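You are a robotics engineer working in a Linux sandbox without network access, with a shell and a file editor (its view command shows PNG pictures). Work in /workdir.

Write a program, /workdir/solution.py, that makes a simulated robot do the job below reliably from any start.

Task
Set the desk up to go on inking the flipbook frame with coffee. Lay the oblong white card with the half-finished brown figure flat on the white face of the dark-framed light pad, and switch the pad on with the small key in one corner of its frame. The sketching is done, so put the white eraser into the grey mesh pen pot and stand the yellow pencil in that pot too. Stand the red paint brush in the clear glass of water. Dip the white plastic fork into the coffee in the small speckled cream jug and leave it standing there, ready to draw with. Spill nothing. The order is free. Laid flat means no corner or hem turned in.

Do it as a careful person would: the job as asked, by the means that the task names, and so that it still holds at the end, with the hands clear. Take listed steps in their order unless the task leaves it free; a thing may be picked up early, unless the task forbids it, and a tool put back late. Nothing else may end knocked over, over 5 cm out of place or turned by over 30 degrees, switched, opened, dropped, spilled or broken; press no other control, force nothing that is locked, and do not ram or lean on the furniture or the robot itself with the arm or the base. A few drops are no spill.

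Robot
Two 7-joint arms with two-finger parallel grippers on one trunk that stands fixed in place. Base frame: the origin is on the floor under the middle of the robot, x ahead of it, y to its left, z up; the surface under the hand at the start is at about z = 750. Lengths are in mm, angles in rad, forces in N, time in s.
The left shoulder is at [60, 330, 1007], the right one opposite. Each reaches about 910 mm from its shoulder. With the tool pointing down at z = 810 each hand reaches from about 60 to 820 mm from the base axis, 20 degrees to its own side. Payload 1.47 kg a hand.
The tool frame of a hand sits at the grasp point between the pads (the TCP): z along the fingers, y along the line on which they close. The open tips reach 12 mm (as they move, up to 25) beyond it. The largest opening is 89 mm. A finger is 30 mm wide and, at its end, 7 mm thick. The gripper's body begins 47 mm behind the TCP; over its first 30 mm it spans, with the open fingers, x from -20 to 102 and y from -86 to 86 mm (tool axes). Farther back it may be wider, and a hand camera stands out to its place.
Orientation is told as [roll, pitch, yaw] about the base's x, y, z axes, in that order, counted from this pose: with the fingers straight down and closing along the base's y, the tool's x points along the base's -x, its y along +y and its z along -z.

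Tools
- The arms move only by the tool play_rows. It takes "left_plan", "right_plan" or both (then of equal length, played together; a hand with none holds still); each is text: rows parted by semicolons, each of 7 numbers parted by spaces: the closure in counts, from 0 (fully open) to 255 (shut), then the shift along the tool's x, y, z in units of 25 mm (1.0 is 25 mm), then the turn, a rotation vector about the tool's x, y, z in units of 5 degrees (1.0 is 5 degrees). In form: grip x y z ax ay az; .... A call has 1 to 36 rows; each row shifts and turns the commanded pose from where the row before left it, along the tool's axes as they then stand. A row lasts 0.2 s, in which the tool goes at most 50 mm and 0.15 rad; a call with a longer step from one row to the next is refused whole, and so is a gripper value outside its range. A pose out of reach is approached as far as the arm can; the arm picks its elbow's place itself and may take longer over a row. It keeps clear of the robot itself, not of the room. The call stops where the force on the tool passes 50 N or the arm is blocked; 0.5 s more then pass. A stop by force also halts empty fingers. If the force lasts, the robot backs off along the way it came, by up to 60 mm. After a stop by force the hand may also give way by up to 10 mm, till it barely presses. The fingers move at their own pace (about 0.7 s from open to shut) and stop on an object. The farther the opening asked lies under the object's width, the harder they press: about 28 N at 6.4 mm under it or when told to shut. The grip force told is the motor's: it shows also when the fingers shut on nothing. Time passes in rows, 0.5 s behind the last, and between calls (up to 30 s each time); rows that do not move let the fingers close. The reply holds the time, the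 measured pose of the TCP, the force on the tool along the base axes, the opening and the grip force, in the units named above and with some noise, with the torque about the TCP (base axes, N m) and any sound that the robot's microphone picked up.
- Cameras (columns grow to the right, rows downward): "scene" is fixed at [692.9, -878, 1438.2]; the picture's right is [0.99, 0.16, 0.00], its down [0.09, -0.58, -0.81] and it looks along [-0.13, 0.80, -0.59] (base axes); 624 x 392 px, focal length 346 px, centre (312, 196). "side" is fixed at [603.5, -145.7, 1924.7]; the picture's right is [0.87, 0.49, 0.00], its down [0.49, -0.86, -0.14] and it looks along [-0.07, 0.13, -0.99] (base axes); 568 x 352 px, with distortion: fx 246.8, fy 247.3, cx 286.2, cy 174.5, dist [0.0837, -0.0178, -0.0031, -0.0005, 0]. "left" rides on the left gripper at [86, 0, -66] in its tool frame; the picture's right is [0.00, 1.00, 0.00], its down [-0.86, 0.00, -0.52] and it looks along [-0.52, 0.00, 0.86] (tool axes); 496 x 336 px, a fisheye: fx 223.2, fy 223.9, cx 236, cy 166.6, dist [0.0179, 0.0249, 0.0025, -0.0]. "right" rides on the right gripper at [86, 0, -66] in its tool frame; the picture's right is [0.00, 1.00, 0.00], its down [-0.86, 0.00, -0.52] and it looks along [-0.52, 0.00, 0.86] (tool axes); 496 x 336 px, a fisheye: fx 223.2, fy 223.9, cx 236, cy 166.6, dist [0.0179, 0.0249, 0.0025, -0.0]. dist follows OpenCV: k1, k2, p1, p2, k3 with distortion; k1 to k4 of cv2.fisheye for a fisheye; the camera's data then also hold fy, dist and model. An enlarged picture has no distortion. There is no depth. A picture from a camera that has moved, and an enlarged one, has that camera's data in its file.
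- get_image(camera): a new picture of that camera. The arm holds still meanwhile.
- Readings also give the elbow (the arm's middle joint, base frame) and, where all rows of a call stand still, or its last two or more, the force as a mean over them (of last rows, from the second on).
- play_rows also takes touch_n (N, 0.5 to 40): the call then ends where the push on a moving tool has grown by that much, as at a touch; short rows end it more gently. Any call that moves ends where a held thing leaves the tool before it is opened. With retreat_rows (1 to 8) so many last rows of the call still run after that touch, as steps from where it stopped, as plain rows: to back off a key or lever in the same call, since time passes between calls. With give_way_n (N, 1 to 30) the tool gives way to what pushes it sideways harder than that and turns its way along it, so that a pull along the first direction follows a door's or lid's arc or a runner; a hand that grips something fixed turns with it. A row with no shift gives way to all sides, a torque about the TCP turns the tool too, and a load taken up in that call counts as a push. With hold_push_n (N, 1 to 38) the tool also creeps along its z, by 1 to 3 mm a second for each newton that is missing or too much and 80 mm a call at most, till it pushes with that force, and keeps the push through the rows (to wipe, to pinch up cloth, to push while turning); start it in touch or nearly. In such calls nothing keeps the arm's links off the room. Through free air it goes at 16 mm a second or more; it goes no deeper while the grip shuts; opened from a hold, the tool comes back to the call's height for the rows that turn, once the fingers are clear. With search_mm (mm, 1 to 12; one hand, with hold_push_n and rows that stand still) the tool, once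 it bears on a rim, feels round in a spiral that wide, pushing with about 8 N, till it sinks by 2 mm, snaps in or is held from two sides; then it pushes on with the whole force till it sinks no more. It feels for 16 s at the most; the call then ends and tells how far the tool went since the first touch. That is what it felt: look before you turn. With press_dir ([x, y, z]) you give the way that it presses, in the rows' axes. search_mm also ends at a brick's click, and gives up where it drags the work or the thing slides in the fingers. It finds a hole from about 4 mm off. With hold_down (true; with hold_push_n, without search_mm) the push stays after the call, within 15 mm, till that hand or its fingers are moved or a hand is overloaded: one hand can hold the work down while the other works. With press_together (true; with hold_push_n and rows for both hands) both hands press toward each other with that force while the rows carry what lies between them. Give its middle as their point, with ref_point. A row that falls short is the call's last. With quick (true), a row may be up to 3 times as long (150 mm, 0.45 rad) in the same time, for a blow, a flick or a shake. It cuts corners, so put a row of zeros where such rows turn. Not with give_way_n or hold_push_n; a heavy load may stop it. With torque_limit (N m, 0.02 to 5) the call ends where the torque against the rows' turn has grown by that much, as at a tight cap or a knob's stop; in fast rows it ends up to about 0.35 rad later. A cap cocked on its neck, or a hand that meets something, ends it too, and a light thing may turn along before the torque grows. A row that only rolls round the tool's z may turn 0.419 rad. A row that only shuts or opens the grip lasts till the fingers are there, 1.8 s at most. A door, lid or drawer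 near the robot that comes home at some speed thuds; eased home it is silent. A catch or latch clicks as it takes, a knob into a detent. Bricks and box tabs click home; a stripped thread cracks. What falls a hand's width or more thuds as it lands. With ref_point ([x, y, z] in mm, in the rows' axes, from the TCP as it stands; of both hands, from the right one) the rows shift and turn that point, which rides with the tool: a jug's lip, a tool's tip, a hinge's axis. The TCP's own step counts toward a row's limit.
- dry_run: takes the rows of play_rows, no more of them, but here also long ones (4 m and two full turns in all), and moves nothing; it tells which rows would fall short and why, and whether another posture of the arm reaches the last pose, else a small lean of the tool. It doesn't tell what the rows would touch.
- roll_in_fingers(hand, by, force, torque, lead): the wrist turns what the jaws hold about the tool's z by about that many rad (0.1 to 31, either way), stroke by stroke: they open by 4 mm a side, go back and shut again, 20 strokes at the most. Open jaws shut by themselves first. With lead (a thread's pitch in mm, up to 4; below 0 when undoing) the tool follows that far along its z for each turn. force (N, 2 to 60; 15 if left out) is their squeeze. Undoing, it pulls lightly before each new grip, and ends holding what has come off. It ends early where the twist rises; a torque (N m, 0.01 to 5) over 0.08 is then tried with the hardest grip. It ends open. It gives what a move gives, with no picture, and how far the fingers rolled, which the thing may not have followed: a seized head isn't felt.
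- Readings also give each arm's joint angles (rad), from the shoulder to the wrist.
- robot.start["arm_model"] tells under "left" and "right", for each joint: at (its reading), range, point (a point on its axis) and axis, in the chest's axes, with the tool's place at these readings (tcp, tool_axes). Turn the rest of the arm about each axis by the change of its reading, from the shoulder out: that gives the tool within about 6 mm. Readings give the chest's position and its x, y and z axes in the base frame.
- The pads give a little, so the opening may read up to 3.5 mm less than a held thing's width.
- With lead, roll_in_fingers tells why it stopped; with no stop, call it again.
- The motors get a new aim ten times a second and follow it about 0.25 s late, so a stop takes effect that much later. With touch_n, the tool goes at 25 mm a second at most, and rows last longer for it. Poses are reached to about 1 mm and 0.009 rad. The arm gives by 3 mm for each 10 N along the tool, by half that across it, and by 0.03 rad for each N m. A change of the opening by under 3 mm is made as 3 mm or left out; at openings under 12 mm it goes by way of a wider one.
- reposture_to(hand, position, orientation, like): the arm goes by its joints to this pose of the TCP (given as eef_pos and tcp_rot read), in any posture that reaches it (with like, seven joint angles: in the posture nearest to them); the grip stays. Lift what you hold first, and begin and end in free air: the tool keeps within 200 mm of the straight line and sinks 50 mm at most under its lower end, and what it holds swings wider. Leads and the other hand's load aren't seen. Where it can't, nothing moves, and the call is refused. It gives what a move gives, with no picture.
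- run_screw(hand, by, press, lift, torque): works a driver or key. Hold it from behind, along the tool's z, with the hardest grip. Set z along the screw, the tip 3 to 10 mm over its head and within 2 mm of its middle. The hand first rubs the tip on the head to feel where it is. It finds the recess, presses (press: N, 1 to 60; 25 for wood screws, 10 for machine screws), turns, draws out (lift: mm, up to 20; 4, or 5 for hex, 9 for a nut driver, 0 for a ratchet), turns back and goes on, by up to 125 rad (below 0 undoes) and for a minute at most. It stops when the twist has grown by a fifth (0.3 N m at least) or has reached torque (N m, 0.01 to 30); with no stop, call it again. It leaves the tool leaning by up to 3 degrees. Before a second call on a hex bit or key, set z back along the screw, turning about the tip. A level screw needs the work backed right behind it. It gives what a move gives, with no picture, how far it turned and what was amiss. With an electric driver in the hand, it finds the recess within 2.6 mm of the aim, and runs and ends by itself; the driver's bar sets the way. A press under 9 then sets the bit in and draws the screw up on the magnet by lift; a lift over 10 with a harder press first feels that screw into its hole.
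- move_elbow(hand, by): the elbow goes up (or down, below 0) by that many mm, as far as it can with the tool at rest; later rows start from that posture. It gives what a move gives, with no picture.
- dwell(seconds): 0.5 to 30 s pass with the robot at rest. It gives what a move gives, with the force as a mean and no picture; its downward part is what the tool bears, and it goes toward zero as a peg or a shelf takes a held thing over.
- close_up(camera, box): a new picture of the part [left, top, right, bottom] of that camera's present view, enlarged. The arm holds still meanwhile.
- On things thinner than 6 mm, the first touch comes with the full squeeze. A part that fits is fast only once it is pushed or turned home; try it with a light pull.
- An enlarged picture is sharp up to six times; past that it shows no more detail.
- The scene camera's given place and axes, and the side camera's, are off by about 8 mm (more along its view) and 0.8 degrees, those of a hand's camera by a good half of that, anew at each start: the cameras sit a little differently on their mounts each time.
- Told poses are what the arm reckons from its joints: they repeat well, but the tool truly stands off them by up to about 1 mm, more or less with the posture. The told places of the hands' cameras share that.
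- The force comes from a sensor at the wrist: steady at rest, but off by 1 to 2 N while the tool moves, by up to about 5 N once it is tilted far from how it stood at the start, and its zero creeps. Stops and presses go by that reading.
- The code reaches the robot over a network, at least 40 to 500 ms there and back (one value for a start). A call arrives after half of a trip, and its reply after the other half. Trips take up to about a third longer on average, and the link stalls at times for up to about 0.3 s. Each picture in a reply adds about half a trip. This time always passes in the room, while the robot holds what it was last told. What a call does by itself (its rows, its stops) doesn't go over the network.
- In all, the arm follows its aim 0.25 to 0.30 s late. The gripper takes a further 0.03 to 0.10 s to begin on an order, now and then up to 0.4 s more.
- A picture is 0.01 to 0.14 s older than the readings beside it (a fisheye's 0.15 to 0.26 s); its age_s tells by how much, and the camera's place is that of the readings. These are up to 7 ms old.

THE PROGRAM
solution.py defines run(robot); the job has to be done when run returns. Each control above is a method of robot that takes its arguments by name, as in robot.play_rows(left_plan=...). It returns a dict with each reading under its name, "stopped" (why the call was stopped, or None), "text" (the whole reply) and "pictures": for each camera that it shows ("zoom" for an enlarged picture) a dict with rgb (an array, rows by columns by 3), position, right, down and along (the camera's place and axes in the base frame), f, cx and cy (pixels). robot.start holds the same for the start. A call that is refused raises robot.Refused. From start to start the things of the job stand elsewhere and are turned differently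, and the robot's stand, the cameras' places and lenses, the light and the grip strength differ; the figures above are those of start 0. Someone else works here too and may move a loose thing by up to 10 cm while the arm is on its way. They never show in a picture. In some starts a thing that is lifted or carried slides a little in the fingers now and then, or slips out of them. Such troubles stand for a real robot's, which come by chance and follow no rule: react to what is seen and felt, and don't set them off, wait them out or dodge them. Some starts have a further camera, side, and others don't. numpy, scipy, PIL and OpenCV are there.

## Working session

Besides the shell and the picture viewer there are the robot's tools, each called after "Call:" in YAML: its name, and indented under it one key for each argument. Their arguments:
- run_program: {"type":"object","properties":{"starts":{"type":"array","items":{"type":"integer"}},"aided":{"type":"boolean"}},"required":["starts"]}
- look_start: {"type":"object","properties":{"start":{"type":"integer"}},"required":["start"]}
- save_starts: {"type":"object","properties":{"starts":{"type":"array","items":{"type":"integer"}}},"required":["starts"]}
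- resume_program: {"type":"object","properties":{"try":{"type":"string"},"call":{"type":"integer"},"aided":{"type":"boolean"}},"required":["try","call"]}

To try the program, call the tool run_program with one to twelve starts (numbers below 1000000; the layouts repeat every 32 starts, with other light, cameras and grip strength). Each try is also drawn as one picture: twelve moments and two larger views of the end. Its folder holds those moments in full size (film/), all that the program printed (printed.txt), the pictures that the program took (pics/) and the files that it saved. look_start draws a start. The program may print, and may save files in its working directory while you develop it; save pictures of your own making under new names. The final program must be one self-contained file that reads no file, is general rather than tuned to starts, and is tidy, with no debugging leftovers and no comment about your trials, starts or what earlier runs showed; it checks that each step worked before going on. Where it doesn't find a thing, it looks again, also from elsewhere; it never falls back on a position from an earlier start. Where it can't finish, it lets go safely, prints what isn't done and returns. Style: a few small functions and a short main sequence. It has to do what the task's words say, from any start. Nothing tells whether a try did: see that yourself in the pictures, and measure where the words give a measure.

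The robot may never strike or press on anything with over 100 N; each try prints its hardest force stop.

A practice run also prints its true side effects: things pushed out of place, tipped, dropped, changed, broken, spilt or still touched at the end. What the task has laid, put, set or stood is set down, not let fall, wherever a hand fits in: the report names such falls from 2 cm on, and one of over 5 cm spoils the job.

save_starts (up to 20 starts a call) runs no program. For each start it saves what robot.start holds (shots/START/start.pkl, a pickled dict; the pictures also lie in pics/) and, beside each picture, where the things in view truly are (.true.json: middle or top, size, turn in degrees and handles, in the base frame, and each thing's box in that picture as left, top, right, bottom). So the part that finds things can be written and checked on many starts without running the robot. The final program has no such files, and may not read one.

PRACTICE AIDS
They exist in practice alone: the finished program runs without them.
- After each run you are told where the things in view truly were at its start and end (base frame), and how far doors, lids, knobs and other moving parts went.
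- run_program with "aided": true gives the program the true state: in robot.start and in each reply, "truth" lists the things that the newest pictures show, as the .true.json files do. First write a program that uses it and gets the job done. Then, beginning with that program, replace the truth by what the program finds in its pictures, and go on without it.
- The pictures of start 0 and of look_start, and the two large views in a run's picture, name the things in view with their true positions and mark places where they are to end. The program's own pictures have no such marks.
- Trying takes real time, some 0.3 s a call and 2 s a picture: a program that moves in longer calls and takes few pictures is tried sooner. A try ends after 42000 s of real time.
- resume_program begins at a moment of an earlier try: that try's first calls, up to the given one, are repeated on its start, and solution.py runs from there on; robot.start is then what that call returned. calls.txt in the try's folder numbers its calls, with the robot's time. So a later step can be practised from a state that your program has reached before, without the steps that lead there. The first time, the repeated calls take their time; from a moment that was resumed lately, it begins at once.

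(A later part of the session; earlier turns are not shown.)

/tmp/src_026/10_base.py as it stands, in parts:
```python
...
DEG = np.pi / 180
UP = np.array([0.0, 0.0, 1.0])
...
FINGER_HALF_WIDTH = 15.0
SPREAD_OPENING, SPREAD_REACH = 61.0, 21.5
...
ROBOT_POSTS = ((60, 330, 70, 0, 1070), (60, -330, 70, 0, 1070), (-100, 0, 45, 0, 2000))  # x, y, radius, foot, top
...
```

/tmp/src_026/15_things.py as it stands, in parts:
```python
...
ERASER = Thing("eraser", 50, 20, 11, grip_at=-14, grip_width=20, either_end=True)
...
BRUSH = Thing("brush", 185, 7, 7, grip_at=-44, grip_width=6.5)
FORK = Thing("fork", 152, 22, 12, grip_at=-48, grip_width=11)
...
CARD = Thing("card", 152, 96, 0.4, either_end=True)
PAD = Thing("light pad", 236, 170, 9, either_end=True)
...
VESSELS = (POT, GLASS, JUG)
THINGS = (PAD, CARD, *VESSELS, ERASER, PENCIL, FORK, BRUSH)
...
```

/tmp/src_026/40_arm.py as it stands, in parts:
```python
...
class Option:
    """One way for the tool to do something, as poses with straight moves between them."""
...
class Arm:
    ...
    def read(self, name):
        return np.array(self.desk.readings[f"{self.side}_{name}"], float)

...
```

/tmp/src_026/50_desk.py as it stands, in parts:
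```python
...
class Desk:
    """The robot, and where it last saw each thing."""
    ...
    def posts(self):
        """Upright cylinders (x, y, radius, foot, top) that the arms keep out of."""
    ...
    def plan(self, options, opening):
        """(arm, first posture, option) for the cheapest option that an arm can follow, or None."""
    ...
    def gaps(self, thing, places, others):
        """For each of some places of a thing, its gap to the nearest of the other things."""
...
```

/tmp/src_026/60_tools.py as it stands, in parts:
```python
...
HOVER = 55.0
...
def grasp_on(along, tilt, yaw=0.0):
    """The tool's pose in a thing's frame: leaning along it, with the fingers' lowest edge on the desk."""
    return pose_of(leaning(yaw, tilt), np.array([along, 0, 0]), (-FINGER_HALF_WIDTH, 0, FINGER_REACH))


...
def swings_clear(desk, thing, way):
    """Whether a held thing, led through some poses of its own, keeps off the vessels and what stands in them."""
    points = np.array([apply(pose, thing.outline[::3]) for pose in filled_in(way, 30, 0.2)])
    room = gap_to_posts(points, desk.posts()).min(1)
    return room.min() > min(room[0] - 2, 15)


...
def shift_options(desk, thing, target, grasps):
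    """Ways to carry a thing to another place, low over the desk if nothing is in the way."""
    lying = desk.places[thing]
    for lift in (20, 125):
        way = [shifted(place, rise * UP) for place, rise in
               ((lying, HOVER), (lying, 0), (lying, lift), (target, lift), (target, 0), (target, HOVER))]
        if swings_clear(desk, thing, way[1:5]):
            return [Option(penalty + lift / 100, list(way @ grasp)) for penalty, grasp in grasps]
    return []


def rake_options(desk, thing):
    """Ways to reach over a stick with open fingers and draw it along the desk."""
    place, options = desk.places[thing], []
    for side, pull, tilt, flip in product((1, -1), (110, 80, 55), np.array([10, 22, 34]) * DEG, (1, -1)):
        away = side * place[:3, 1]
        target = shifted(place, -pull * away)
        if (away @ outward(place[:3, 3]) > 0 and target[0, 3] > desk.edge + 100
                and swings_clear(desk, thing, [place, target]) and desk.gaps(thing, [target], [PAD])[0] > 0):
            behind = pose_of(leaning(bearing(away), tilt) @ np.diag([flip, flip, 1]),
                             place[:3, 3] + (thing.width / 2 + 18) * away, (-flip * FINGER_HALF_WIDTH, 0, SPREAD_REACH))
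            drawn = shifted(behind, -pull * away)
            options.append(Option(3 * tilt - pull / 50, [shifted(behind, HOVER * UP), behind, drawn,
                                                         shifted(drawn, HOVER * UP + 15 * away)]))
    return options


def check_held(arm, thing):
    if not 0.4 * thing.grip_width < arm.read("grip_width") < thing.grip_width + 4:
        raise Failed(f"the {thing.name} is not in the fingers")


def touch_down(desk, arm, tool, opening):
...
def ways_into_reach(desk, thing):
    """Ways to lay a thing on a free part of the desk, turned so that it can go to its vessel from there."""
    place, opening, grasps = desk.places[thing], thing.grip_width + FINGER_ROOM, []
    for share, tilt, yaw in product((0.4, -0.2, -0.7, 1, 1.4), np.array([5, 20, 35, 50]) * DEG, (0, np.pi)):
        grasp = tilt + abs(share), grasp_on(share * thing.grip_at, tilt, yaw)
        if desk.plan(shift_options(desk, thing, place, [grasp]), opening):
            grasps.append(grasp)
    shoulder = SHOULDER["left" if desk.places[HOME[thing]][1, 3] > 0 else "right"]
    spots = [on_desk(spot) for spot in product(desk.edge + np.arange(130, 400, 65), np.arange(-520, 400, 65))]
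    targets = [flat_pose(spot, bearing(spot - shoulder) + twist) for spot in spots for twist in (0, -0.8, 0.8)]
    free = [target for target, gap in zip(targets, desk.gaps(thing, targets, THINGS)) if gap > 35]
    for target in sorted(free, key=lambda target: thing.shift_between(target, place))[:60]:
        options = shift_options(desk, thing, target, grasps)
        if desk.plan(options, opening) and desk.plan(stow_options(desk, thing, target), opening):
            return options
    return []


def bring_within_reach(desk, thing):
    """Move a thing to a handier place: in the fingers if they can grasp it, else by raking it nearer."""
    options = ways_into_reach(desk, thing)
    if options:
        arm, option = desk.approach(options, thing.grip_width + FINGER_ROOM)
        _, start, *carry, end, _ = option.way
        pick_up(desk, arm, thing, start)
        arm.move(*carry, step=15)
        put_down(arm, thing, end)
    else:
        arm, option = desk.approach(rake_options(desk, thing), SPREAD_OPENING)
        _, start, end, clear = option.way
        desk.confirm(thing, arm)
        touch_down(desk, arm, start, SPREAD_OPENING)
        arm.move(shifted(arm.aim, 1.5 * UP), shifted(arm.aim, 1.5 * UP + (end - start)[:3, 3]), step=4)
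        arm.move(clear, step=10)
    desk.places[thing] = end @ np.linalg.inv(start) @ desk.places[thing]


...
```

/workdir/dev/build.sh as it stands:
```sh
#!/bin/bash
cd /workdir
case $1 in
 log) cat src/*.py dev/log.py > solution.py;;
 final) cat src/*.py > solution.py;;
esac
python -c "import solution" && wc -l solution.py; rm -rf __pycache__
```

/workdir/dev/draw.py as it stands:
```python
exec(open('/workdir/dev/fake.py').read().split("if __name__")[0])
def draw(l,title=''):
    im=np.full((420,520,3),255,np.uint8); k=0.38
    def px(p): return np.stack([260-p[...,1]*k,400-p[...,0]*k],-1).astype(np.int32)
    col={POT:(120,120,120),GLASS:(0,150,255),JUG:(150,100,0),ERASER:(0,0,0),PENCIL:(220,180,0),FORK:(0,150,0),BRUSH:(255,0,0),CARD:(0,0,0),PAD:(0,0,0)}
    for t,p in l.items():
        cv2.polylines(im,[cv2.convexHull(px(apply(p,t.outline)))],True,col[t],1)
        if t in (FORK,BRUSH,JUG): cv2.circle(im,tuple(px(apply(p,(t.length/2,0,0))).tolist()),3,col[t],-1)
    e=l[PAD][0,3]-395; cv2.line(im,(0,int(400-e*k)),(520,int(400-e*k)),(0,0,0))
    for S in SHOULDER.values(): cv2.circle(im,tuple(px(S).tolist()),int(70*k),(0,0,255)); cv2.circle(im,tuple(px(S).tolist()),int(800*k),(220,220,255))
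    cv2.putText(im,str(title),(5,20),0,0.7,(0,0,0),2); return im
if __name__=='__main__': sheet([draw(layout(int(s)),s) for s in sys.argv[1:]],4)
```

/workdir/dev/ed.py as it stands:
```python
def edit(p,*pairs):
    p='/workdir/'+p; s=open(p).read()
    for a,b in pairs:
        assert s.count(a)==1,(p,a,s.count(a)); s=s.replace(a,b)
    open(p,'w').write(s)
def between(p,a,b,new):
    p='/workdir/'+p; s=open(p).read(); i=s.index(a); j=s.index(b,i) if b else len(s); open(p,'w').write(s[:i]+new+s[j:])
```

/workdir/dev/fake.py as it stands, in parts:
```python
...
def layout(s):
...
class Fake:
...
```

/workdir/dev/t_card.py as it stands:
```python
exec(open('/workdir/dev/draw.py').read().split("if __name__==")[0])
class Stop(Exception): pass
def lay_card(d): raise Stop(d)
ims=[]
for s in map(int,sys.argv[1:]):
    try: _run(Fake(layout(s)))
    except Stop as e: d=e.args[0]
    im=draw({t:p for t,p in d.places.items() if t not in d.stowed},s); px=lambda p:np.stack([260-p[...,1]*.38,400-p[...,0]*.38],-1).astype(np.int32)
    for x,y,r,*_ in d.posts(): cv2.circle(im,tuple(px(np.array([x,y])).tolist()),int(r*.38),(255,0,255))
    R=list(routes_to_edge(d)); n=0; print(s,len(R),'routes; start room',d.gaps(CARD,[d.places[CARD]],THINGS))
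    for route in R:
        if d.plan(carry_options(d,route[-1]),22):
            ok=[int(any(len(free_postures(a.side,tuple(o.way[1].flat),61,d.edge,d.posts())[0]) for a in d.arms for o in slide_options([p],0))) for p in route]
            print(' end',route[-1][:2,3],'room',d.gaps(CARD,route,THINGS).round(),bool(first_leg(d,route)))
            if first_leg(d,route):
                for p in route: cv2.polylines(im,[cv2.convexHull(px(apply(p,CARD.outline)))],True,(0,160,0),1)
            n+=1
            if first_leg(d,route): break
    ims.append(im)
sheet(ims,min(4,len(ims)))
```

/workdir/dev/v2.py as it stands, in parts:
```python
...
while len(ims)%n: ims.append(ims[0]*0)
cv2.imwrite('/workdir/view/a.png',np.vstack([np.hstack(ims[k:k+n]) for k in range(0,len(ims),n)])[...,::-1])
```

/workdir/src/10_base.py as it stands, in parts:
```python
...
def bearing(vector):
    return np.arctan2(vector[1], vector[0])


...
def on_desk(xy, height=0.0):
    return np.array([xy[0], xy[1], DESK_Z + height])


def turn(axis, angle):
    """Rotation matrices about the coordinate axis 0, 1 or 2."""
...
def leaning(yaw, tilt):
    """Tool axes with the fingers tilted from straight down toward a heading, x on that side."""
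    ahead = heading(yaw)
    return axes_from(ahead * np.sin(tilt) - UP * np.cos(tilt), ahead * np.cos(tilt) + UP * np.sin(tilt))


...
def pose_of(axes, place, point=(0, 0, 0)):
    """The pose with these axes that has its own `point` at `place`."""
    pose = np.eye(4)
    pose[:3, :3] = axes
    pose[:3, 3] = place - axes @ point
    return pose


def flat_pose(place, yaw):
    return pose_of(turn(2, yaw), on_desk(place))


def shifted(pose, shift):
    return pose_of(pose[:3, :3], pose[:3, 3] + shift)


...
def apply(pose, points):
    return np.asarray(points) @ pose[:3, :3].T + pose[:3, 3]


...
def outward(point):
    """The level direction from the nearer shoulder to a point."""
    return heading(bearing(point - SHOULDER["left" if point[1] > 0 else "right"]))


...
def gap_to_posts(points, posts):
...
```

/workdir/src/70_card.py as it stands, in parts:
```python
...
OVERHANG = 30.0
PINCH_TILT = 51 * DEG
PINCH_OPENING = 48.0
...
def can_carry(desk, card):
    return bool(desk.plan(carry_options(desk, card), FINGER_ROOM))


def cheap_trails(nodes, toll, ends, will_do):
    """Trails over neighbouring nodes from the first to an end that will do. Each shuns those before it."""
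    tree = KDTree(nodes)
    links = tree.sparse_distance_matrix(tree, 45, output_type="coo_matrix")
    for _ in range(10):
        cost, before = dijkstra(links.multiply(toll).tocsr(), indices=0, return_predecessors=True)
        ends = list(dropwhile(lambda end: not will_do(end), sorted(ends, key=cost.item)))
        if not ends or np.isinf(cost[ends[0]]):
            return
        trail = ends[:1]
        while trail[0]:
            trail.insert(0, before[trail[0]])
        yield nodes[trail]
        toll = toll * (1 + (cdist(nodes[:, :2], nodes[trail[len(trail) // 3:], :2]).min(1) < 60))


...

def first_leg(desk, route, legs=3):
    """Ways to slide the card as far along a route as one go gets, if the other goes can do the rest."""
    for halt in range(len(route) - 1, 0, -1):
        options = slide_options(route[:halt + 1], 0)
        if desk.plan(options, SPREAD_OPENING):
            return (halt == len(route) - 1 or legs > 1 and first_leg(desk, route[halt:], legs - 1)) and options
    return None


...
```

```bash
cd /workdir && python - <<'EOF'
exec(open('/workdir/dev/ed.py').read())
s=open('src/70_card.py').read()
a=s.index("def cheap_trails"); b=s.index("def first_leg")
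s=s[:a]+'''def cheap_trails(spots, toll, ends, will_do):
    """Trails over neighbouring spots, from the first to an end that will do. Each shuns those before it."""
    apart = cdist(spots, spots)
    for _ in range(10):
        cost, before = dijkstra(apart * (apart < 35) * toll, indices=0, return_predecessors=True)
        ends = list(dropwhile(lambda end: not will_do(spots[end]), sorted(ends, key=cost.item)))
        if not ends or np.isinf(cost[ends[0]]):
            return
        trail = ends[:1]
        while trail[0]:
            trail.insert(0, before[trail[0]])
        yield spots[trail]
        toll = toll * (1 + (apart[trail[len(trail) // 3:]].min(0) < 60))


def routes_to_edge(desk):
    """Rows of places that lead the card past everything else to where it overhangs the desk and can be pinched."""
    def place(spot):
        return flat_pose(spot, np.copysign(np.pi / 2, card[1, 0]))

    card, pad, front = desk.places[CARD], desk.places[PAD][:2, 3], desk.edge + CARD.width / 2 - OVERHANG
    spots = np.array([card[:2, 3], *product(front + np.arange(0, 400, 15), pad[1] + np.arange(-915, 390, 15))])
    for_hand = gap_to_posts(np.array([on_desk(spot, 140) for spot in spots]), ROBOT_POSTS + desk.posts()) - 50
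    off_napkin = np.linalg.norm(spots - pad - NAPKIN_FROM_PAD, axis=1) - 155
    room = np.min([desk.gaps(CARD, [place(spot) for spot in spots], THINGS), for_hand, off_napkin], axis=0)
    free = (room > 10) | (room > room[0] - 3) & (np.linalg.norm(spots - spots[0], axis=1) < 70)
    spots, room = spots[free], room[free]
    toll = 1 + (np.maximum(45 - room, 0) / 15) ** 3 + (spots[:, 0] < front + OVERHANG)
    ends = np.flatnonzero(spots[:, 0] == front)[::2]
    for trail in cheap_trails(spots, toll, ends, lambda spot: can_carry(desk, place(spot))):
        yield [card, *map(place, ndimage.gaussian_filter1d(trail, 0.8, axis=0)[2:-1:2]), place(trail[-1])]


'''+s[b:]
s=s.replace("PINCH_TILT = 51","NAPKIN_FROM_PAD = (-55.0, -870.0)\nPINCH_TILT = 51")
open('src/70_card.py','w').write(s)
EOF
export OMP_NUM_THREADS=1 OPENBLAS_NUM_THREADS=1; python dev/t_card.py 13 107 14 22 > /tmp/g1.txt & 
cat > dev/t_reach.py <<'EOF'
exec(open('/workdir/dev/draw.py').read().split("if __name__==")[0])
for s,t in ((110,BRUSH),(156,BRUSH),(164,BRUSH),(177,BRUSH),(134,BRUSH),(134,FORK),(143,BRUSH),(197,BRUSH),(180,ERASER),(183,ERASER)):
    r=Fake(layout(s)); d=Desk(r); d.edge=r.l[CARD][0,3]-330; d.places=dict(r.l); p=d.places[t]
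    G=[(x,tilt,yaw) for x in np.linspace(-.42,.42,9)*t.length for tilt in (5,20,35,50,62) for yaw in (0,1) if d.plan(shift_options(d,t,p,[(0,grasp_on(x,tilt*DEG,yaw*np.pi))]),t.grip_width+22)]
    R=[]
    for side,x,tilt,flip,tw in product((1,-1),(-70,-35,0,35,70),(10,22,34,46,58),(1,-1),(0,-30,30)):
        away=side*p[:3,1]
        if away@outward(p[:3,3])<0: continue
        b=pose_of(leaning(bearing(away)+tw*DEG,tilt*DEG)@np.diag([flip,flip,1]),apply(p,(x,0,0))+22*away,(-flip*15,0,21.5))
        if d.plan([Option(0,[shifted(b,55*UP),b,shifted(b,-60*away)])],20): R.append((x,tilt,tw))
    print(s,t.name,p[:2,3],round(bearing(p[:,0])/DEG),'gap',d.gaps(t,[p],VESSELS),'grasps',sorted({round(g[0]) for g in G}),sorted({g[1] for g in G}),'rakes',sorted({r[0] for r in R}),sorted({r[1] for r in R}),sorted({r[2] for r in R}))
EOF
python dev/t_reach.py; wait; cat /tmp/g1.txt
```

```text
110 brush [ 880.8 -406.8] 101 gap [109.8] grasps [] [] rakes [-70, 0] [46, 58] [-30, 0]
156 brush [ 798.5 -437.8] -83 gap [10.3] grasps [] [] rakes [-70, -35, 0] [22, 34, 46, 58] [-30, 0, 30]
164 brush [ 645.7 -369.5] 109 gap [33.3] grasps [-78, 39, 58, 78] [5, 20, 35, 50, 62] rakes [] [] []
177 brush [ 864.3 -352.8] 59 gap [67.9] grasps [] [] rakes [0, 35, 70] [46, 58] [0, 30]
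134 brush [ 918.4 -371.5] 86 gap [214.6] grasps [] [] rakes [] [] []
134 fork [ 789.6 -261. ] -93 gap [65.4] grasps [] [] rakes [-70, 35, 70] [22, 34, 46, 58] [-30, 0, 30]
143 brush [ 867.3 -484.3] 88 gap [44.8] grasps [] [] rakes [-70, -35, 0, 35, 70] [46, 58] [-30, 0, 30]
197 brush [ 902.3 -477.2] -88 gap [254.9] grasps [] [] rakes [] [] []
180 eraser [ 457.1 -185.3] 121 gap [40.4] grasps [-21, -16] [5] rakes [-70] [22] [-30]
183 eraser [562.  -89.7] 131 gap [75.4] grasps [-21, -16, -10, -5, 0, 5, 11, 16, 21] [5, 20, 35, 50, 62] rakes [-70, -35, 0, 35, 70] [10, 22, 34, 46, 58] [-30, 0, 30]
13 0 routes; start room [10.4]
107 10 routes; start room [37.3]
 end [ 198. -545.] room [37. 44. 43. 43. 43. 43. 43. 56. 70. 55. 37. 22. 27. 41. 42. 55. 74.] True
14 10 routes; start room [46.]
 end [ 198. -555.] room [ 46.  94.  58.  55.  82.  74.  42.  57.  87. 117. 163.] True
22 10 routes; start room [46.]
 end [ 198. -535.] room [ 46.  50.  83.  64.  41.  44.  54.  55.  55.  65. 102. 155.] True
```

```bash
cd /workdir && python - <<'EOF'
exec(open('/workdir/dev/ed.py').read())
edit('src/70_card.py',("free = (room > 10)","free = (room > 3)"))
s=open('src/60_tools.py').read()
a=s.index("def rake_options"); b=s.index("def check_held")
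s=s[:a]+'''def rake_options(desk, thing):
    """Ways to reach over a stick with open fingers and draw it, or one end of it, along the desk."""
    place, options = desk.places[thing], []
    for side, end, pull in product((1, -1), (0, 1, -1), (110, 80, 55)):
        away, pivot = side * place[:3, 1], np.array([-0.3 * end * thing.length, 0, 0])
        swung = place @ pose_of(turn(2, -side * end * np.arctan(pull / 130)), pivot, pivot)
        target = swung if end else shifted(place, (18 - pull) * away)
        if (away @ outward(place[:3, 3]) < 0 or target[0, 3] < desk.edge + 100
                or desk.gaps(thing, [target], [PAD])[0] < 0 or not swings_clear(desk, thing, [place, target])):
            continue
        for tilt, flip in product(np.arange(10, 60, 12) * DEG, (1, -1)):
            behind = pose_of(leaning(bearing(away), tilt) @ np.diag([flip, flip, 1]),
                             apply(place, (75 * end, side * (thing.width / 2 + 18), 0)),
                             (-flip * FINGER_HALF_WIDTH, 0, SPREAD_REACH))
            drawn = shifted(behind, -pull * away)
            way = [shifted(behind, HOVER * UP), behind, drawn, shifted(drawn, HOVER * UP + 15 * away)]
            options.append(Option(3 * tilt + abs(end) - pull / 50, way, target))
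    return options


'''+s[b:]
open('src/60_tools.py','w').write(s)
edit('src/60_tools.py',("list(way @ grasp)) for","list(way @ grasp), target) for"),
("    desk.places[thing] = end @ np.linalg.inv(start) @ desk.places[thing]\n","    desk.places[thing] = option.detail\n"),
("< thing.grip_width + 4:","< thing.width + 4:"),
('''    for share, tilt, yaw in product((0.4, -0.2, -0.7, 1, 1.4), np.array([5, 20, 35, 50]) * DEG, (0, np.pi)):
        grasp = tilt + abs(share), grasp_on(share * thing.grip_at, tilt, yaw)
''','''    for share, tilt, yaw in product(np.linspace(-0.36, 0.3, 6), np.array([5, 20, 35, 50]) * DEG, (0, np.pi)):
        grasp = tilt + 4 * abs(share), grasp_on(share * thing.length, tilt, yaw)
'''))
EOF
export OMP_NUM_THREADS=1 OPENBLAS_NUM_THREADS=1; python dev/fake.py 0:25 > /tmp/g1.txt 2>&1 & python dev/fake.py 107,108,114,160,118,129,151,162,170,179,110,156,164,177,180,134,143,189,191,197,204 > /tmp/g2.txt 2>&1 ; wait; cat /tmp/g1.txt /tmp/g2.txt | grep -v "\[\]$" | cut -c1-120
```

```text
0 [660. -20.] calls 158 rad 68 cpu 10 ['bring brush x1']
1 [660. -20.] calls 145 rad 76 cpu 13 ['bring brush x1']
2 [660.2 -70.5] calls 156 rad 85 cpu 9 ['bring eraser x1', 'bring fork x1']
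3 [660. -20.] calls 145 rad 72 cpu 9 ['bring brush x1']
5 [660.2 -70.8] calls 145 rad 79 cpu 8 ['bring brush x1']
6 [660. -20.] calls 137 rad 73 cpu 7 ['bring brush x1']
8 [660. -70.] calls 159 rad 83 cpu 8 ['bring brush x1']
9 [709.8 -20.2] calls 159 rad 74 cpu 9 ['bring brush x1']
11 [710.2 -71.8] calls 147 rad 78 cpu 7 ['bring fork x1']
12 [560. -20.] calls 157 rad 81 cpu 12 ['bring brush x1']
13 [610. -20.] calls 178 rad 89 cpu 8 ['lift_ pen pot x1', 'bring fork x1']
15 [610.5 -20.5] calls 150 rad 77 cpu 7 ['bring brush x2', 'rake_ brush x1']
18 [660. -70.] calls 168 rad 88 cpu 8 ['bring brush x1']
20 [660.  30.] calls 147 rad 72 cpu 9 ['bring brush x1']
22 [510. -70.] calls 184 rad 104 cpu 14 ['bring brush x2', 'rake_ brush x1']
114 [510. -20.] calls 198 rad 97 cpu 15 ['bring brush x1']
160 [510. -20.] calls 170 rad 102 cpu 10 ['bring brush x1']
129 [660. -20.] calls 174 rad 96 cpu 9 ['bring eraser x1', 'bring fork x1', 'bring brush x1', 'rake_ brush x1']
179 [710.  30.] calls 162 rad 91 cpu 8 ['bring fork x1', 'bring brush x1']
110 [660.  30.] calls 172 rad 76 cpu 10 ['bring brush x2', 'rake_ brush x1', 'bring fork x1']
Not done: putting the brush into the glass (no arm can get there).
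156 [710. -70.] calls 132 rad 74 cpu 6 ['bring brush x2', 'rake_ brush x2', "F:['bring_within_reach', 'stow', 'attempt',
164 [660. -70.] calls 149 rad 74 cpu 8 ['bring brush x1']
Not done: putting the brush into the glass (no arm can get there).
177 [660. -20.] calls 135 rad 65 cpu 8 ['bring brush x3', 'rake_ brush x3', "F:['bring_within_reach', 'stow', 'attempt',
180 [560. -20.] calls 177 rad 95 cpu 17 ['bring eraser x1']
Not done: putting the brush into the glass (no arm can get there).
134 [660.  30.] calls 138 rad 67 cpu 5 ['bring brush x2', 'rake_ brush x2', "F:['bring_within_reach', 'stow', 'attempt',
143 [710. -20.] calls 152 rad 85 cpu 6 ['bring brush x2', 'rake_ brush x2']
191 [510.  30.] calls 169 rad 98 cpu 10 ['bring brush x1']
197 [710.  30.] calls 149 rad 70 cpu 5 ['bring brush x2', 'rake_ brush x2']
204 [660. -20.] calls 147 rad 81 cpu 8 ['bring brush x1']
```

```bash
cd /workdir && dev/build.sh log && python -c "import solution"
```

```text
1528 solution.py
```

Call:
run_program:
  starts: [53,45,78,47,54,50]

```text
start 53: the program ran to its end; ended at 466 s after 299 calls; force stops 0; side effects: none; picture: runs/027_start53/film.png
truly, at the start (base frame, mm): half-inked card middle [710.0, -20.0, 750.0], its own corners [[662.0, 56.0, 750.0], [662.0, -96.0, 750.0], [758.0, -96.0, 750.0], [758.0, 56.0, 750.0]], 100% lying open; light pad face top [775.0, 220.0, 759.0], turned -90.0 degrees; eraser middle [633.0, 123.0, 755.0], turned 160.0 degrees; pen pot middle [565.0, 297.0, 799.0], turned -7.0 degrees; pencil middle [591.0, 193.0, 754.0], turned -177.0 degrees; paint brush middle [692.0, -211.0, 753.0], turned 86.0 degrees; rinsing glass middle [558.0, -551.0, 796.0], turned -6.0 degrees; stained plastic fork middle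 [477.0, -289.0, 756.0], turned -112.0 degrees; small coffee jug middle [933.0, -326.0, 790.0], turned 88.0 degrees
truly, at the end (base frame, mm): half-inked card middle [774.0, 220.0, 759.0], its own corners [[720.0, 293.0, 759.0], [731.0, 141.0, 759.0], [827.0, 148.0, 759.0], [816.0, 300.0, 759.0]], 100% lying open; light pad face top [775.0, 220.0, 759.0], turned -90.0 degrees; light pad power key middle [853.0, 117.0, 759.0], slid to -0.0 (shut 0.0, open 2.0); eraser middle [568.0, 305.0, 759.0], turned 53.0 degrees; pen pot middle [563.0, 298.0, 799.0], turned -8.0 degrees; pencil middle [562.0, 282.0, 825.0], turned -87.0 degrees; paint brush middle [556.0, -525.0, 834.0], turned 91.0 degrees; rinsing glass middle [558.0, -551.0, 796.0], turned -6.0 degrees; stained plastic fork middle [921.0, -336.0, 825.0], turned 154.0 degrees; small coffee jug middle [933.0, -326.0, 790.0], turned 88.0 degrees
truly, parts that move: lens flap turns from 0 (shut) to 150 (open) degrees: 0 at the start, 0 to 0 on the way, 0 at the end; shutter button slides from 0 (shut) to 3 (open) mm: -0 at the start, -0 to -0 on the way, -0 at the end; camera power dial turns from 0 (shut) to 60 (open) degrees: 0 at the start, 0 to 0 on the way, 0 at the end; camera carriage slides from -160 (shut) to 40 (open) mm: -0.1 at the start, -0.1 to -0.1 on the way, -0.1 at the end; light pad power key slides from 0 (shut) to 2 (open) mm: -0 at the start, -0 to 0.9 on the way, -0 at the end; key lamp switch turns from -8 (shut) to 8 (open) degrees: 8 at the start, 8 to 8 on the way, 8 at the end; dial turns from 0 (shut) to 355 (open) degrees: 0 at the start, 0 to 0 on the way, 0 at the end; green clip tab turns from 0 (shut) to 32 (open) degrees: -0 at the start, -0 to -0 on the way, -0 at the end

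start 45: the program ran to its end; ended at 615 s after 371 calls; force stops 0; side effects: none; picture: runs/027_start45/film.png
truly, at the start (base frame, mm): half-inked card middle [610.0, -20.0, 750.0], its own corners [[562.0, 56.0, 750.0], [562.0, -96.0, 750.0], [658.0, -96.0, 750.0], [658.0, 56.0, 750.0]], 100% lying open; light pad face top [675.0, 220.0, 759.0], turned -90.0 degrees; eraser middle [512.0, -121.0, 755.0], turned -37.0 degrees; pen pot middle [541.0, 42.0, 799.0], turned -101.0 degrees; pencil middle [363.0, 50.0, 754.0], turned 101.0 degrees; paint brush middle [680.0, -465.0, 753.0], turned 119.0 degrees; rinsing glass middle [361.0, -202.0, 796.0], turned 106.0 degrees; stained plastic fork middle [735.0, -24.0, 756.0], turned 67.0 degrees; small coffee jug middle [606.0, -285.0, 790.0], turned 34.0 degrees
truly, at the end (base frame, mm): half-inked card middle [679.0, 221.0, 759.0], its own corners [[631.0, 297.0, 759.0], [630.0, 145.0, 759.0], [727.0, 145.0, 759.0], [727.0, 297.0, 759.0]], 100% lying open; light pad face top [675.0, 220.0, 759.0], turned -90.0 degrees; light pad power key middle [753.0, 117.0, 759.0], slid to -0.0 (shut 0.0, open 2.0); eraser middle [507.0, 52.0, 759.0], turned -28.0 degrees; pen pot middle [516.0, 47.0, 799.0], turned -101.0 degrees; pencil middle [501.0, 56.0, 828.0], turned -17.0 degrees; paint brush middle [366.0, -176.0, 834.0], turned 87.0 degrees; rinsing glass middle [361.0, -202.0, 796.0], turned 106.0 degrees; stained plastic fork middle [594.0, -274.0, 822.0], turned 90.0 degrees; small coffee jug middle [606.0, -285.0, 790.0], turned 34.0 degrees
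truly, parts that move: light pad power key slides from 0 (shut) to 2 (open) mm: -0 at the start, -0 to 0.8 on the way, -0 at the end; lens flap turns from 0 (shut) to 150 (open) degrees: 0 at the start, 0 to 0 on the way, 0 at the end; shutter button slides from 0 (shut) to 3 (open) mm: -0 at the start, -0 to -0 on the way, -0 at the end; camera carriage slides from -160 (shut) to 40 (open) mm: -0.1 at the start, -0.1 to -0.1 on the way, -0.1 at the end; key lamp switch turns from -8 (shut) to 8 (open) degrees: 8 at the start, 8 to 8 on the way, 8 at the end; green clip tab turns from 0 (shut) to 32 (open) degrees: -0 at the start, -0 to -0 on the way, -0 at the end; dial turns from 0 (shut) to 355 (open) degrees: 0 at the start, 0 to 0 on the way, 0 at the end

start 78: the program ran to its end; ended at 545 s after 279 calls; force stops 0; side effects: none; picture: runs/027_start78/film.png
truly, at the start (base frame, mm): half-inked card middle [510.0, 30.0, 750.0], its own corners [[462.0, 106.0, 750.0], [462.0, -46.0, 750.0], [558.0, -46.0, 750.0], [558.0, 106.0, 750.0]], 100% lying open; light pad face top [575.0, 270.0, 759.0], turned -90.0 degrees; eraser middle [258.0, 4.0, 755.0], turned 27.0 degrees; pen pot middle [358.0, 343.0, 799.0], turned -150.0 degrees; pencil middle [372.0, 116.0, 754.0], turned 33.0 degrees; paint brush middle [780.0, -333.0, 753.0], turned -126.0 degrees; rinsing glass middle [447.0, -454.0, 796.0], turned 6.0 degrees; stained plastic fork middle [583.0, -58.0, 756.0], turned 131.0 degrees; small coffee jug middle [598.0, -252.0, 790.0], turned -6.0 degrees
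truly, at the end (base frame, mm): half-inked card middle [574.0, 270.0, 759.0], its own corners [[524.0, 344.0, 759.0], [529.0, 192.0, 759.0], [625.0, 195.0, 759.0], [620.0, 347.0, 759.0]], 100% lying open; light pad face top [575.0, 270.0, 759.0], turned -90.0 degrees; light pad power key middle [653.0, 167.0, 759.0], slid to -0.0 (shut 0.0, open 2.0); eraser middle [365.0, 348.0, 759.0], turned 26.0 degrees; pen pot middle [357.0, 344.0, 799.0], turned -149.0 degrees; pencil middle [364.0, 357.0, 825.0], turned 59.0 degrees; paint brush middle [472.0, -463.0, 834.0], turned -26.0 degrees; rinsing glass middle [447.0, -454.0, 796.0], turned 6.0 degrees; stained plastic fork middle [575.0, -233.0, 822.0], turned 118.0 degrees; small coffee jug middle [598.0, -252.0, 790.0], turned -6.0 degrees; lens flap middle [717.0, 550.0, 1081.0], turned to 0.0 degrees (shut 0.0, open 150.0); shutter button middle [722.0, 522.0, 1159.0], slid to -0.0 (shut 0.0, open 3.0); camera power dial middle [722.0, 578.0, 1165.0], turned to 0.0 degrees (shut 0.0, open 60.0); camera carriage middle [758.0, 549.0, 1131.0], slid to -0.1 (shut -160.0, open 40.0); paper napkin middle [520.0, -600.0, 750.0], its own corners [[443.0, -550.0, 750.0], [470.0, -677.0, 750.0], [597.0, -650.0, 751.0], [570.0, -523.0, 751.0]], 100% lying open
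truly, parts that move: lens flap turns from 0 (shut) to 150 (open) degrees: 0 at the start, 0 to 0 on the way, 0 at the end; shutter button slides from 0 (shut) to 3 (open) mm: -0 at the start, -0 to -0 on the way, -0 at the end; camera carriage slides from -160 (shut) to 40 (open) mm: -0.1 at the start, -0.1 to -0.1 on the way, -0.1 at the end; camera power dial turns from 0 (shut) to 60 (open) degrees: 0 at the start, 0 to 0 on the way, 0 at the end; key lamp switch turns from -8 (shut) to 8 (open) degrees: 8 at the start, 8 to 8 on the way, 8 at the end; light pad power key slides from 0 (shut) to 2 (open) mm: -0 at the start, -0 to 1 on the way, -0 at the end; green clip tab turns from 0 (shut) to 32 (open) degrees: -0 at the start, -0 to -0 on the way, -0 at the end; dial turns from 0 (shut) to 355 (open) degrees: 0 at the start, 0 to 0 on the way, 0 at the end

start 47: the program ran to its end; ended at 497 s after 315 calls; force stops 0; side effects: none; picture: runs/027_start47/film.png
truly, at the start (base frame, mm): half-inked card middle [610.0, -20.0, 750.0], its own corners [[562.0, 56.0, 750.0], [562.0, -97.0, 750.0], [659.0, -97.0, 750.0], [659.0, 56.0, 750.0]], 100% lying open; light pad face top [675.0, 220.0, 759.0], turned -90.0 degrees; eraser middle [373.0, 104.0, 755.0], turned 66.0 degrees; pen pot middle [476.0, 271.0, 799.0], turned 57.0 degrees; pencil middle [541.0, -23.0, 754.0], turned 44.0 degrees; paint brush middle [805.0, -332.0, 753.0], turned 101.0 degrees; rinsing glass middle [355.0, -311.0, 796.0], turned -10.0 degrees; stained plastic fork middle [352.0, -132.0, 756.0], turned 49.0 degrees; small coffee jug middle [585.0, -350.0, 790.0], turned -123.0 degrees; light pad middle [675.0, 220.0, 754.0], turned -90.0 degrees
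truly, at the end (base frame, mm): half-inked card middle [680.0, 220.0, 759.0], its own corners [[625.0, 292.0, 759.0], [638.0, 140.0, 759.0], [734.0, 148.0, 759.0], [721.0, 300.0, 759.0]], 100% lying open; light pad face top [675.0, 220.0, 759.0], turned -90.0 degrees; light pad power key middle [753.0, 117.0, 759.0], slid to -0.0 (shut 0.0, open 2.0); eraser middle [469.0, 263.0, 774.0], turned 58.0 degrees; pen pot middle [475.0, 272.0, 799.0], turned 57.0 degrees; pencil middle [485.0, 286.0, 826.0], turned 82.0 degrees; paint brush middle [352.0, -285.0, 834.0], turned 91.0 degrees; rinsing glass middle [355.0, -311.0, 796.0], turned -10.0 degrees; stained plastic fork middle [595.0, -319.0, 822.0], turned 88.0 degrees; small coffee jug middle [585.0, -350.0, 790.0], turned -123.0 degrees
truly, parts that move: lens flap turns from 0 (shut) to 150 (open) degrees: 0 at the start, 0 to 0 on the way, 0 at the end; camera power dial turns from 0 (shut) to 60 (open) degrees: 0 at the start, 0 to 0 on the way, 0 at the end; camera carriage slides from -160 (shut) to 40 (open) mm: -0.1 at the start, -0.1 to -0.1 on the way, -0.1 at the end; light pad power key slides from 0 (shut) to 2 (open) mm: -0 at the start, -0 to 1 on the way, -0 at the end; key lamp switch turns from -8 (shut) to 8 (open) degrees: 8 at the start, 8 to 8 on the way, 8 at the end; green clip tab turns from 0 (shut) to 32 (open) degrees: -0 at the start, -0 to -0 on the way, -0 at the end; dial turns from 0 (shut) to 355 (open) degrees: 0 at the start, 0 to 0 on the way, 0 at the end; desk fan speed dial turns from 0 (shut) to 120 (open) degrees: 0 at the start, 0 to 0 on the way, 0 at the end

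start 54: the program ran to its end; ended at 642 s after 413 calls; force stops 0; side effects: none; picture: runs/027_start54/film.png
truly, at the start (base frame, mm): half-inked card middle [510.0, -70.0, 750.0], its own corners [[463.0, 7.0, 750.0], [461.0, -146.0, 750.0], [558.0, -147.0, 750.0], [559.0, 6.0, 750.0]], 100% lying open; light pad face top [575.0, 170.0, 759.0], turned -90.0 degrees; eraser middle [269.0, 84.0, 755.0], turned 12.0 degrees; pen pot middle [413.0, 359.0, 799.0], turned -57.0 degrees; pencil middle [439.0, 26.0, 754.0], turned 114.0 degrees; paint brush middle [853.0, -416.0, 753.0], turned 63.0 degrees; rinsing glass middle [370.0, -309.0, 796.0], turned 85.0 degrees; stained plastic fork middle [591.0, -95.0, 756.0], turned 27.0 degrees; small coffee jug middle [557.0, -286.0, 790.0], turned 132.0 degrees; light pad middle [575.0, 170.0, 754.0], turned -90.0 degrees
truly, at the end (base frame, mm): half-inked card middle [573.0, 170.0, 759.0], its own corners [[523.0, 245.0, 759.0], [527.0, 92.0, 759.0], [623.0, 95.0, 759.0], [619.0, 247.0, 759.0]], 100% lying open; light pad face top [575.0, 170.0, 759.0], turned -90.0 degrees; light pad power key middle [653.0, 67.0, 759.0], slid to -0.0 (shut 0.0, open 2.0); eraser middle [422.0, 361.0, 759.0], turned 17.0 degrees; pen pot middle [413.0, 359.0, 799.0], turned -56.0 degrees; pencil middle [422.0, 347.0, 825.0], turned -55.0 degrees; paint brush middle [384.0, -287.0, 834.0], turned 59.0 degrees; rinsing glass middle [370.0, -309.0, 796.0], turned 85.0 degrees; stained plastic fork middle [579.0, -315.0, 820.0], turned -61.0 degrees; small coffee jug middle [557.0, -286.0, 790.0], turned 132.0 degrees; camera power dial middle [722.0, 478.0, 1165.0], turned to 0.0 degrees (shut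 0.0, open 60.0); lens flap middle [717.0, 450.0, 1081.0], turned to 0.0 degrees (shut 0.0, open 150.0); shutter button middle [722.0, 422.0, 1159.0], slid to -0.0 (shut 0.0, open 3.0); camera carriage middle [758.0, 449.0, 1131.0], slid to -0.1 (shut -160.0, open 40.0); paper napkin middle [520.0, -700.0, 750.0], its own corners [[443.0, -650.0, 750.0], [470.0, -777.0, 750.0], [597.0, -750.0, 751.0], [570.0, -623.0, 751.0]], 100% lying open
truly, parts that move: shutter button slides from 0 (shut) to 3 (open) mm: -0 at the start, -0 to -0 on the way, -0 at the end; green clip tab turns from 0 (shut) to 32 (open) degrees: -0 at the start, -0 to -0 on the way, -0 at the end; light pad power key slides from 0 (shut) to 2 (open) mm: -0 at the start, -0 to 1 on the way, -0 at the end; lens flap turns from 0 (shut) to 150 (open) degrees: 0 at the start, 0 to 0 on the way, 0 at the end; camera power dial turns from 0 (shut) to 60 (open) degrees: 0 at the start, 0 to 0 on the way, 0 at the end; camera carriage slides from -160 (shut) to 40 (open) mm: -0.1 at the start, -0.1 to -0.1 on the way, -0.1 at the end; key lamp switch turns from -8 (shut) to 8 (open) degrees: 8 at the start, 8 to 8 on the way, 8 at the end; dial turns from 0 (shut) to 355 (open) degrees: 0 at the start, 0 to 0 on the way, 0 at the end

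start 50: the program ran to its end; ended at 509 s after 313 calls; force stops 0; side effects: none; picture: runs/027_start50/film.png
truly, at the start (base frame, mm): half-inked card middle [660.0, -70.0, 750.0], its own corners [[612.0, 6.0, 750.0], [612.0, -146.0, 750.0], [708.0, -146.0, 750.0], [708.0, 6.0, 750.0]], 100% lying open; light pad face top [725.0, 170.0, 759.0], turned -90.0 degrees; eraser middle [383.0, -216.0, 755.0], turned -84.0 degrees; pen pot middle [569.0, 120.0, 799.0], turned -17.0 degrees; pencil middle [469.0, 59.0, 754.0], turned 95.0 degrees; paint brush middle [806.0, -403.0, 753.0], turned -44.0 degrees; rinsing glass middle [567.0, -382.0, 796.0], turned -94.0 degrees; stained plastic fork middle [519.0, -252.0, 756.0], turned -109.0 degrees; small coffee jug middle [776.0, -76.0, 790.0], turned 6.0 degrees
truly, at the end (base frame, mm): half-inked card middle [725.0, 171.0, 759.0], its own corners [[678.0, 248.0, 759.0], [676.0, 95.0, 759.0], [772.0, 94.0, 759.0], [774.0, 247.0, 759.0]], 100% lying open; light pad face top [725.0, 170.0, 759.0], turned -90.0 degrees; light pad power key middle [803.0, 67.0, 759.0], slid to -0.0 (shut 0.0, open 2.0); eraser middle [568.0, 132.0, 774.0], turned -95.0 degrees; pen pot middle [569.0, 120.0, 799.0], turned -17.0 degrees; pencil middle [551.0, 119.0, 828.0], turned 17.0 degrees; paint brush middle [568.0, -408.0, 834.0], turned -91.0 degrees; rinsing glass middle [567.0, -382.0, 796.0], turned -94.0 degrees; stained plastic fork middle [779.0, -86.0, 822.0], turned -29.0 degrees; small coffee jug middle [776.0, -76.0, 790.0], turned 6.0 degrees
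truly, parts that move: lens flap turns from 0 (shut) to 150 (open) degrees: 0 at the start, 0 to 0 on the way, 0 at the end; camera carriage slides from -160 (shut) to 40 (open) mm: -0.1 at the start, -0.1 to -0.1 on the way, -0.1 at the end; light pad power key slides from 0 (shut) to 2 (open) mm: -0 at the start, -0 to 1 on the way, -0 at the end; key lamp switch turns from -8 (shut) to 8 (open) degrees: 8 at the start, 8 to 8 on the way, 8 at the end; green clip tab turns from 0 (shut) to 32 (open) degrees: -0 at the start, -0 to -0 on the way, -0 at the end; dial turns from 0 (shut) to 355 (open) degrees: 0 at the start, 0 to 0 on the way, 0 at the end
```

```bash
cd /workdir && for r in runs/027_*; do echo $r; grep -E "FAILED|HEARD|cpu|click" $r/notes.txt 2>/dev/null| cut -c1-150; done; ls runs/027_start53/film; cat > dev/ends.py <<'EOF'
import sys,glob,cv2,numpy as np
ims=[]
for r in sorted(sum((glob.glob(f'/workdir/runs/{a}*') for a in sys.argv[1:]),[])):
    F=sorted(glob.glob(r+'/film/*.png'))
    if not F: continue
    im=cv2.imread(r+'/film.png'); h,w=im.shape[:2]
    print(r,im.shape,[f.split('/')[-1] for f in F[-3:]]) if not ims else 0
    im=cv2.imread(F[-1]); im=cv2.resize(im,(660,im.shape[0]*660//im.shape[1]),interpolation=cv2.INTER_AREA); cv2.putText(im,r.split('_')[-1],(5,20),0,.7,(0,255,0),2); ims.append(im)
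while len(ims)%3: ims.append(ims[0]*0)
cv2.imwrite('/workdir/view/a.png',np.vstack([np.hstack(ims[k:k+3]) for k in range(0,len(ims),3)]))
EOF
python dev/ends.py 027
```

```text
runs/027_start45
[104s c50 #13] play_rows heard: click
[285s c165 #30] HEARD heard: thud
[285s c165 #30] FAILED move stopped in row 19 (right hand): the held thing left the tool; the commanded pose is now the measured one
[615s c371 #65] cpu 64.83 wall 713.03
runs/027_start47
[97s c50 #13] play_rows heard: click
[497s c315 #56] cpu 60.09 wall 576.6
runs/027_start50
[106s c54 #13] play_rows heard: click
[155s c84 #18] FAILED move stopped in row 24 (right hand): the held thing left the tool; the commanded pose is now the measured one
[190s c104 #21] FAILED call it found no way there; nothing moved
[509s c312 #53] cpu 63.83 wall 625.7
runs/027_start53
[96s c50 #13] play_rows heard: click
[184s c110 #22] FAILED stow the fork is not in the fingers
[466s c299 #54] cpu 66.11 wall 574.86
runs/027_start54
[97s c50 #13] play_rows heard: click
[202s c119 #22] FAILED move stopped in row 6 (right hand): the held thing left the tool; the commanded pose is now the measured one
[446s c289 #44] FAILED move stopped in row 7 (right hand): the held thing left the tool; the commanded pose is now the measured one
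[550s c352 #53] FAILED call it found no way there; nothing moved
[642s c412 #63] cpu 75.56 wall 756.0
runs/027_start78
[113s c50 #13] play_rows heard: click
[367s c197 #35] HEARD heard: thud
[367s c197 #35] FAILED move stopped in row 5 (left hand): the held thing left the tool; the commanded pose is now the measured one
[544s c279 #49] cpu 65.17 wall 655.4
00_0s.png
01_22s.png
02_65s.png
03_90s.png
04_109s.png
05_142s.png
06_172s.png
07_217s.png
08_256s.png
09_321s.png
10_387s.png
11_466s.png
/workdir/runs/027_start45 (1000, 1280, 3) ['09_421s.png', '10_520s.png', '11_615s.png']
```

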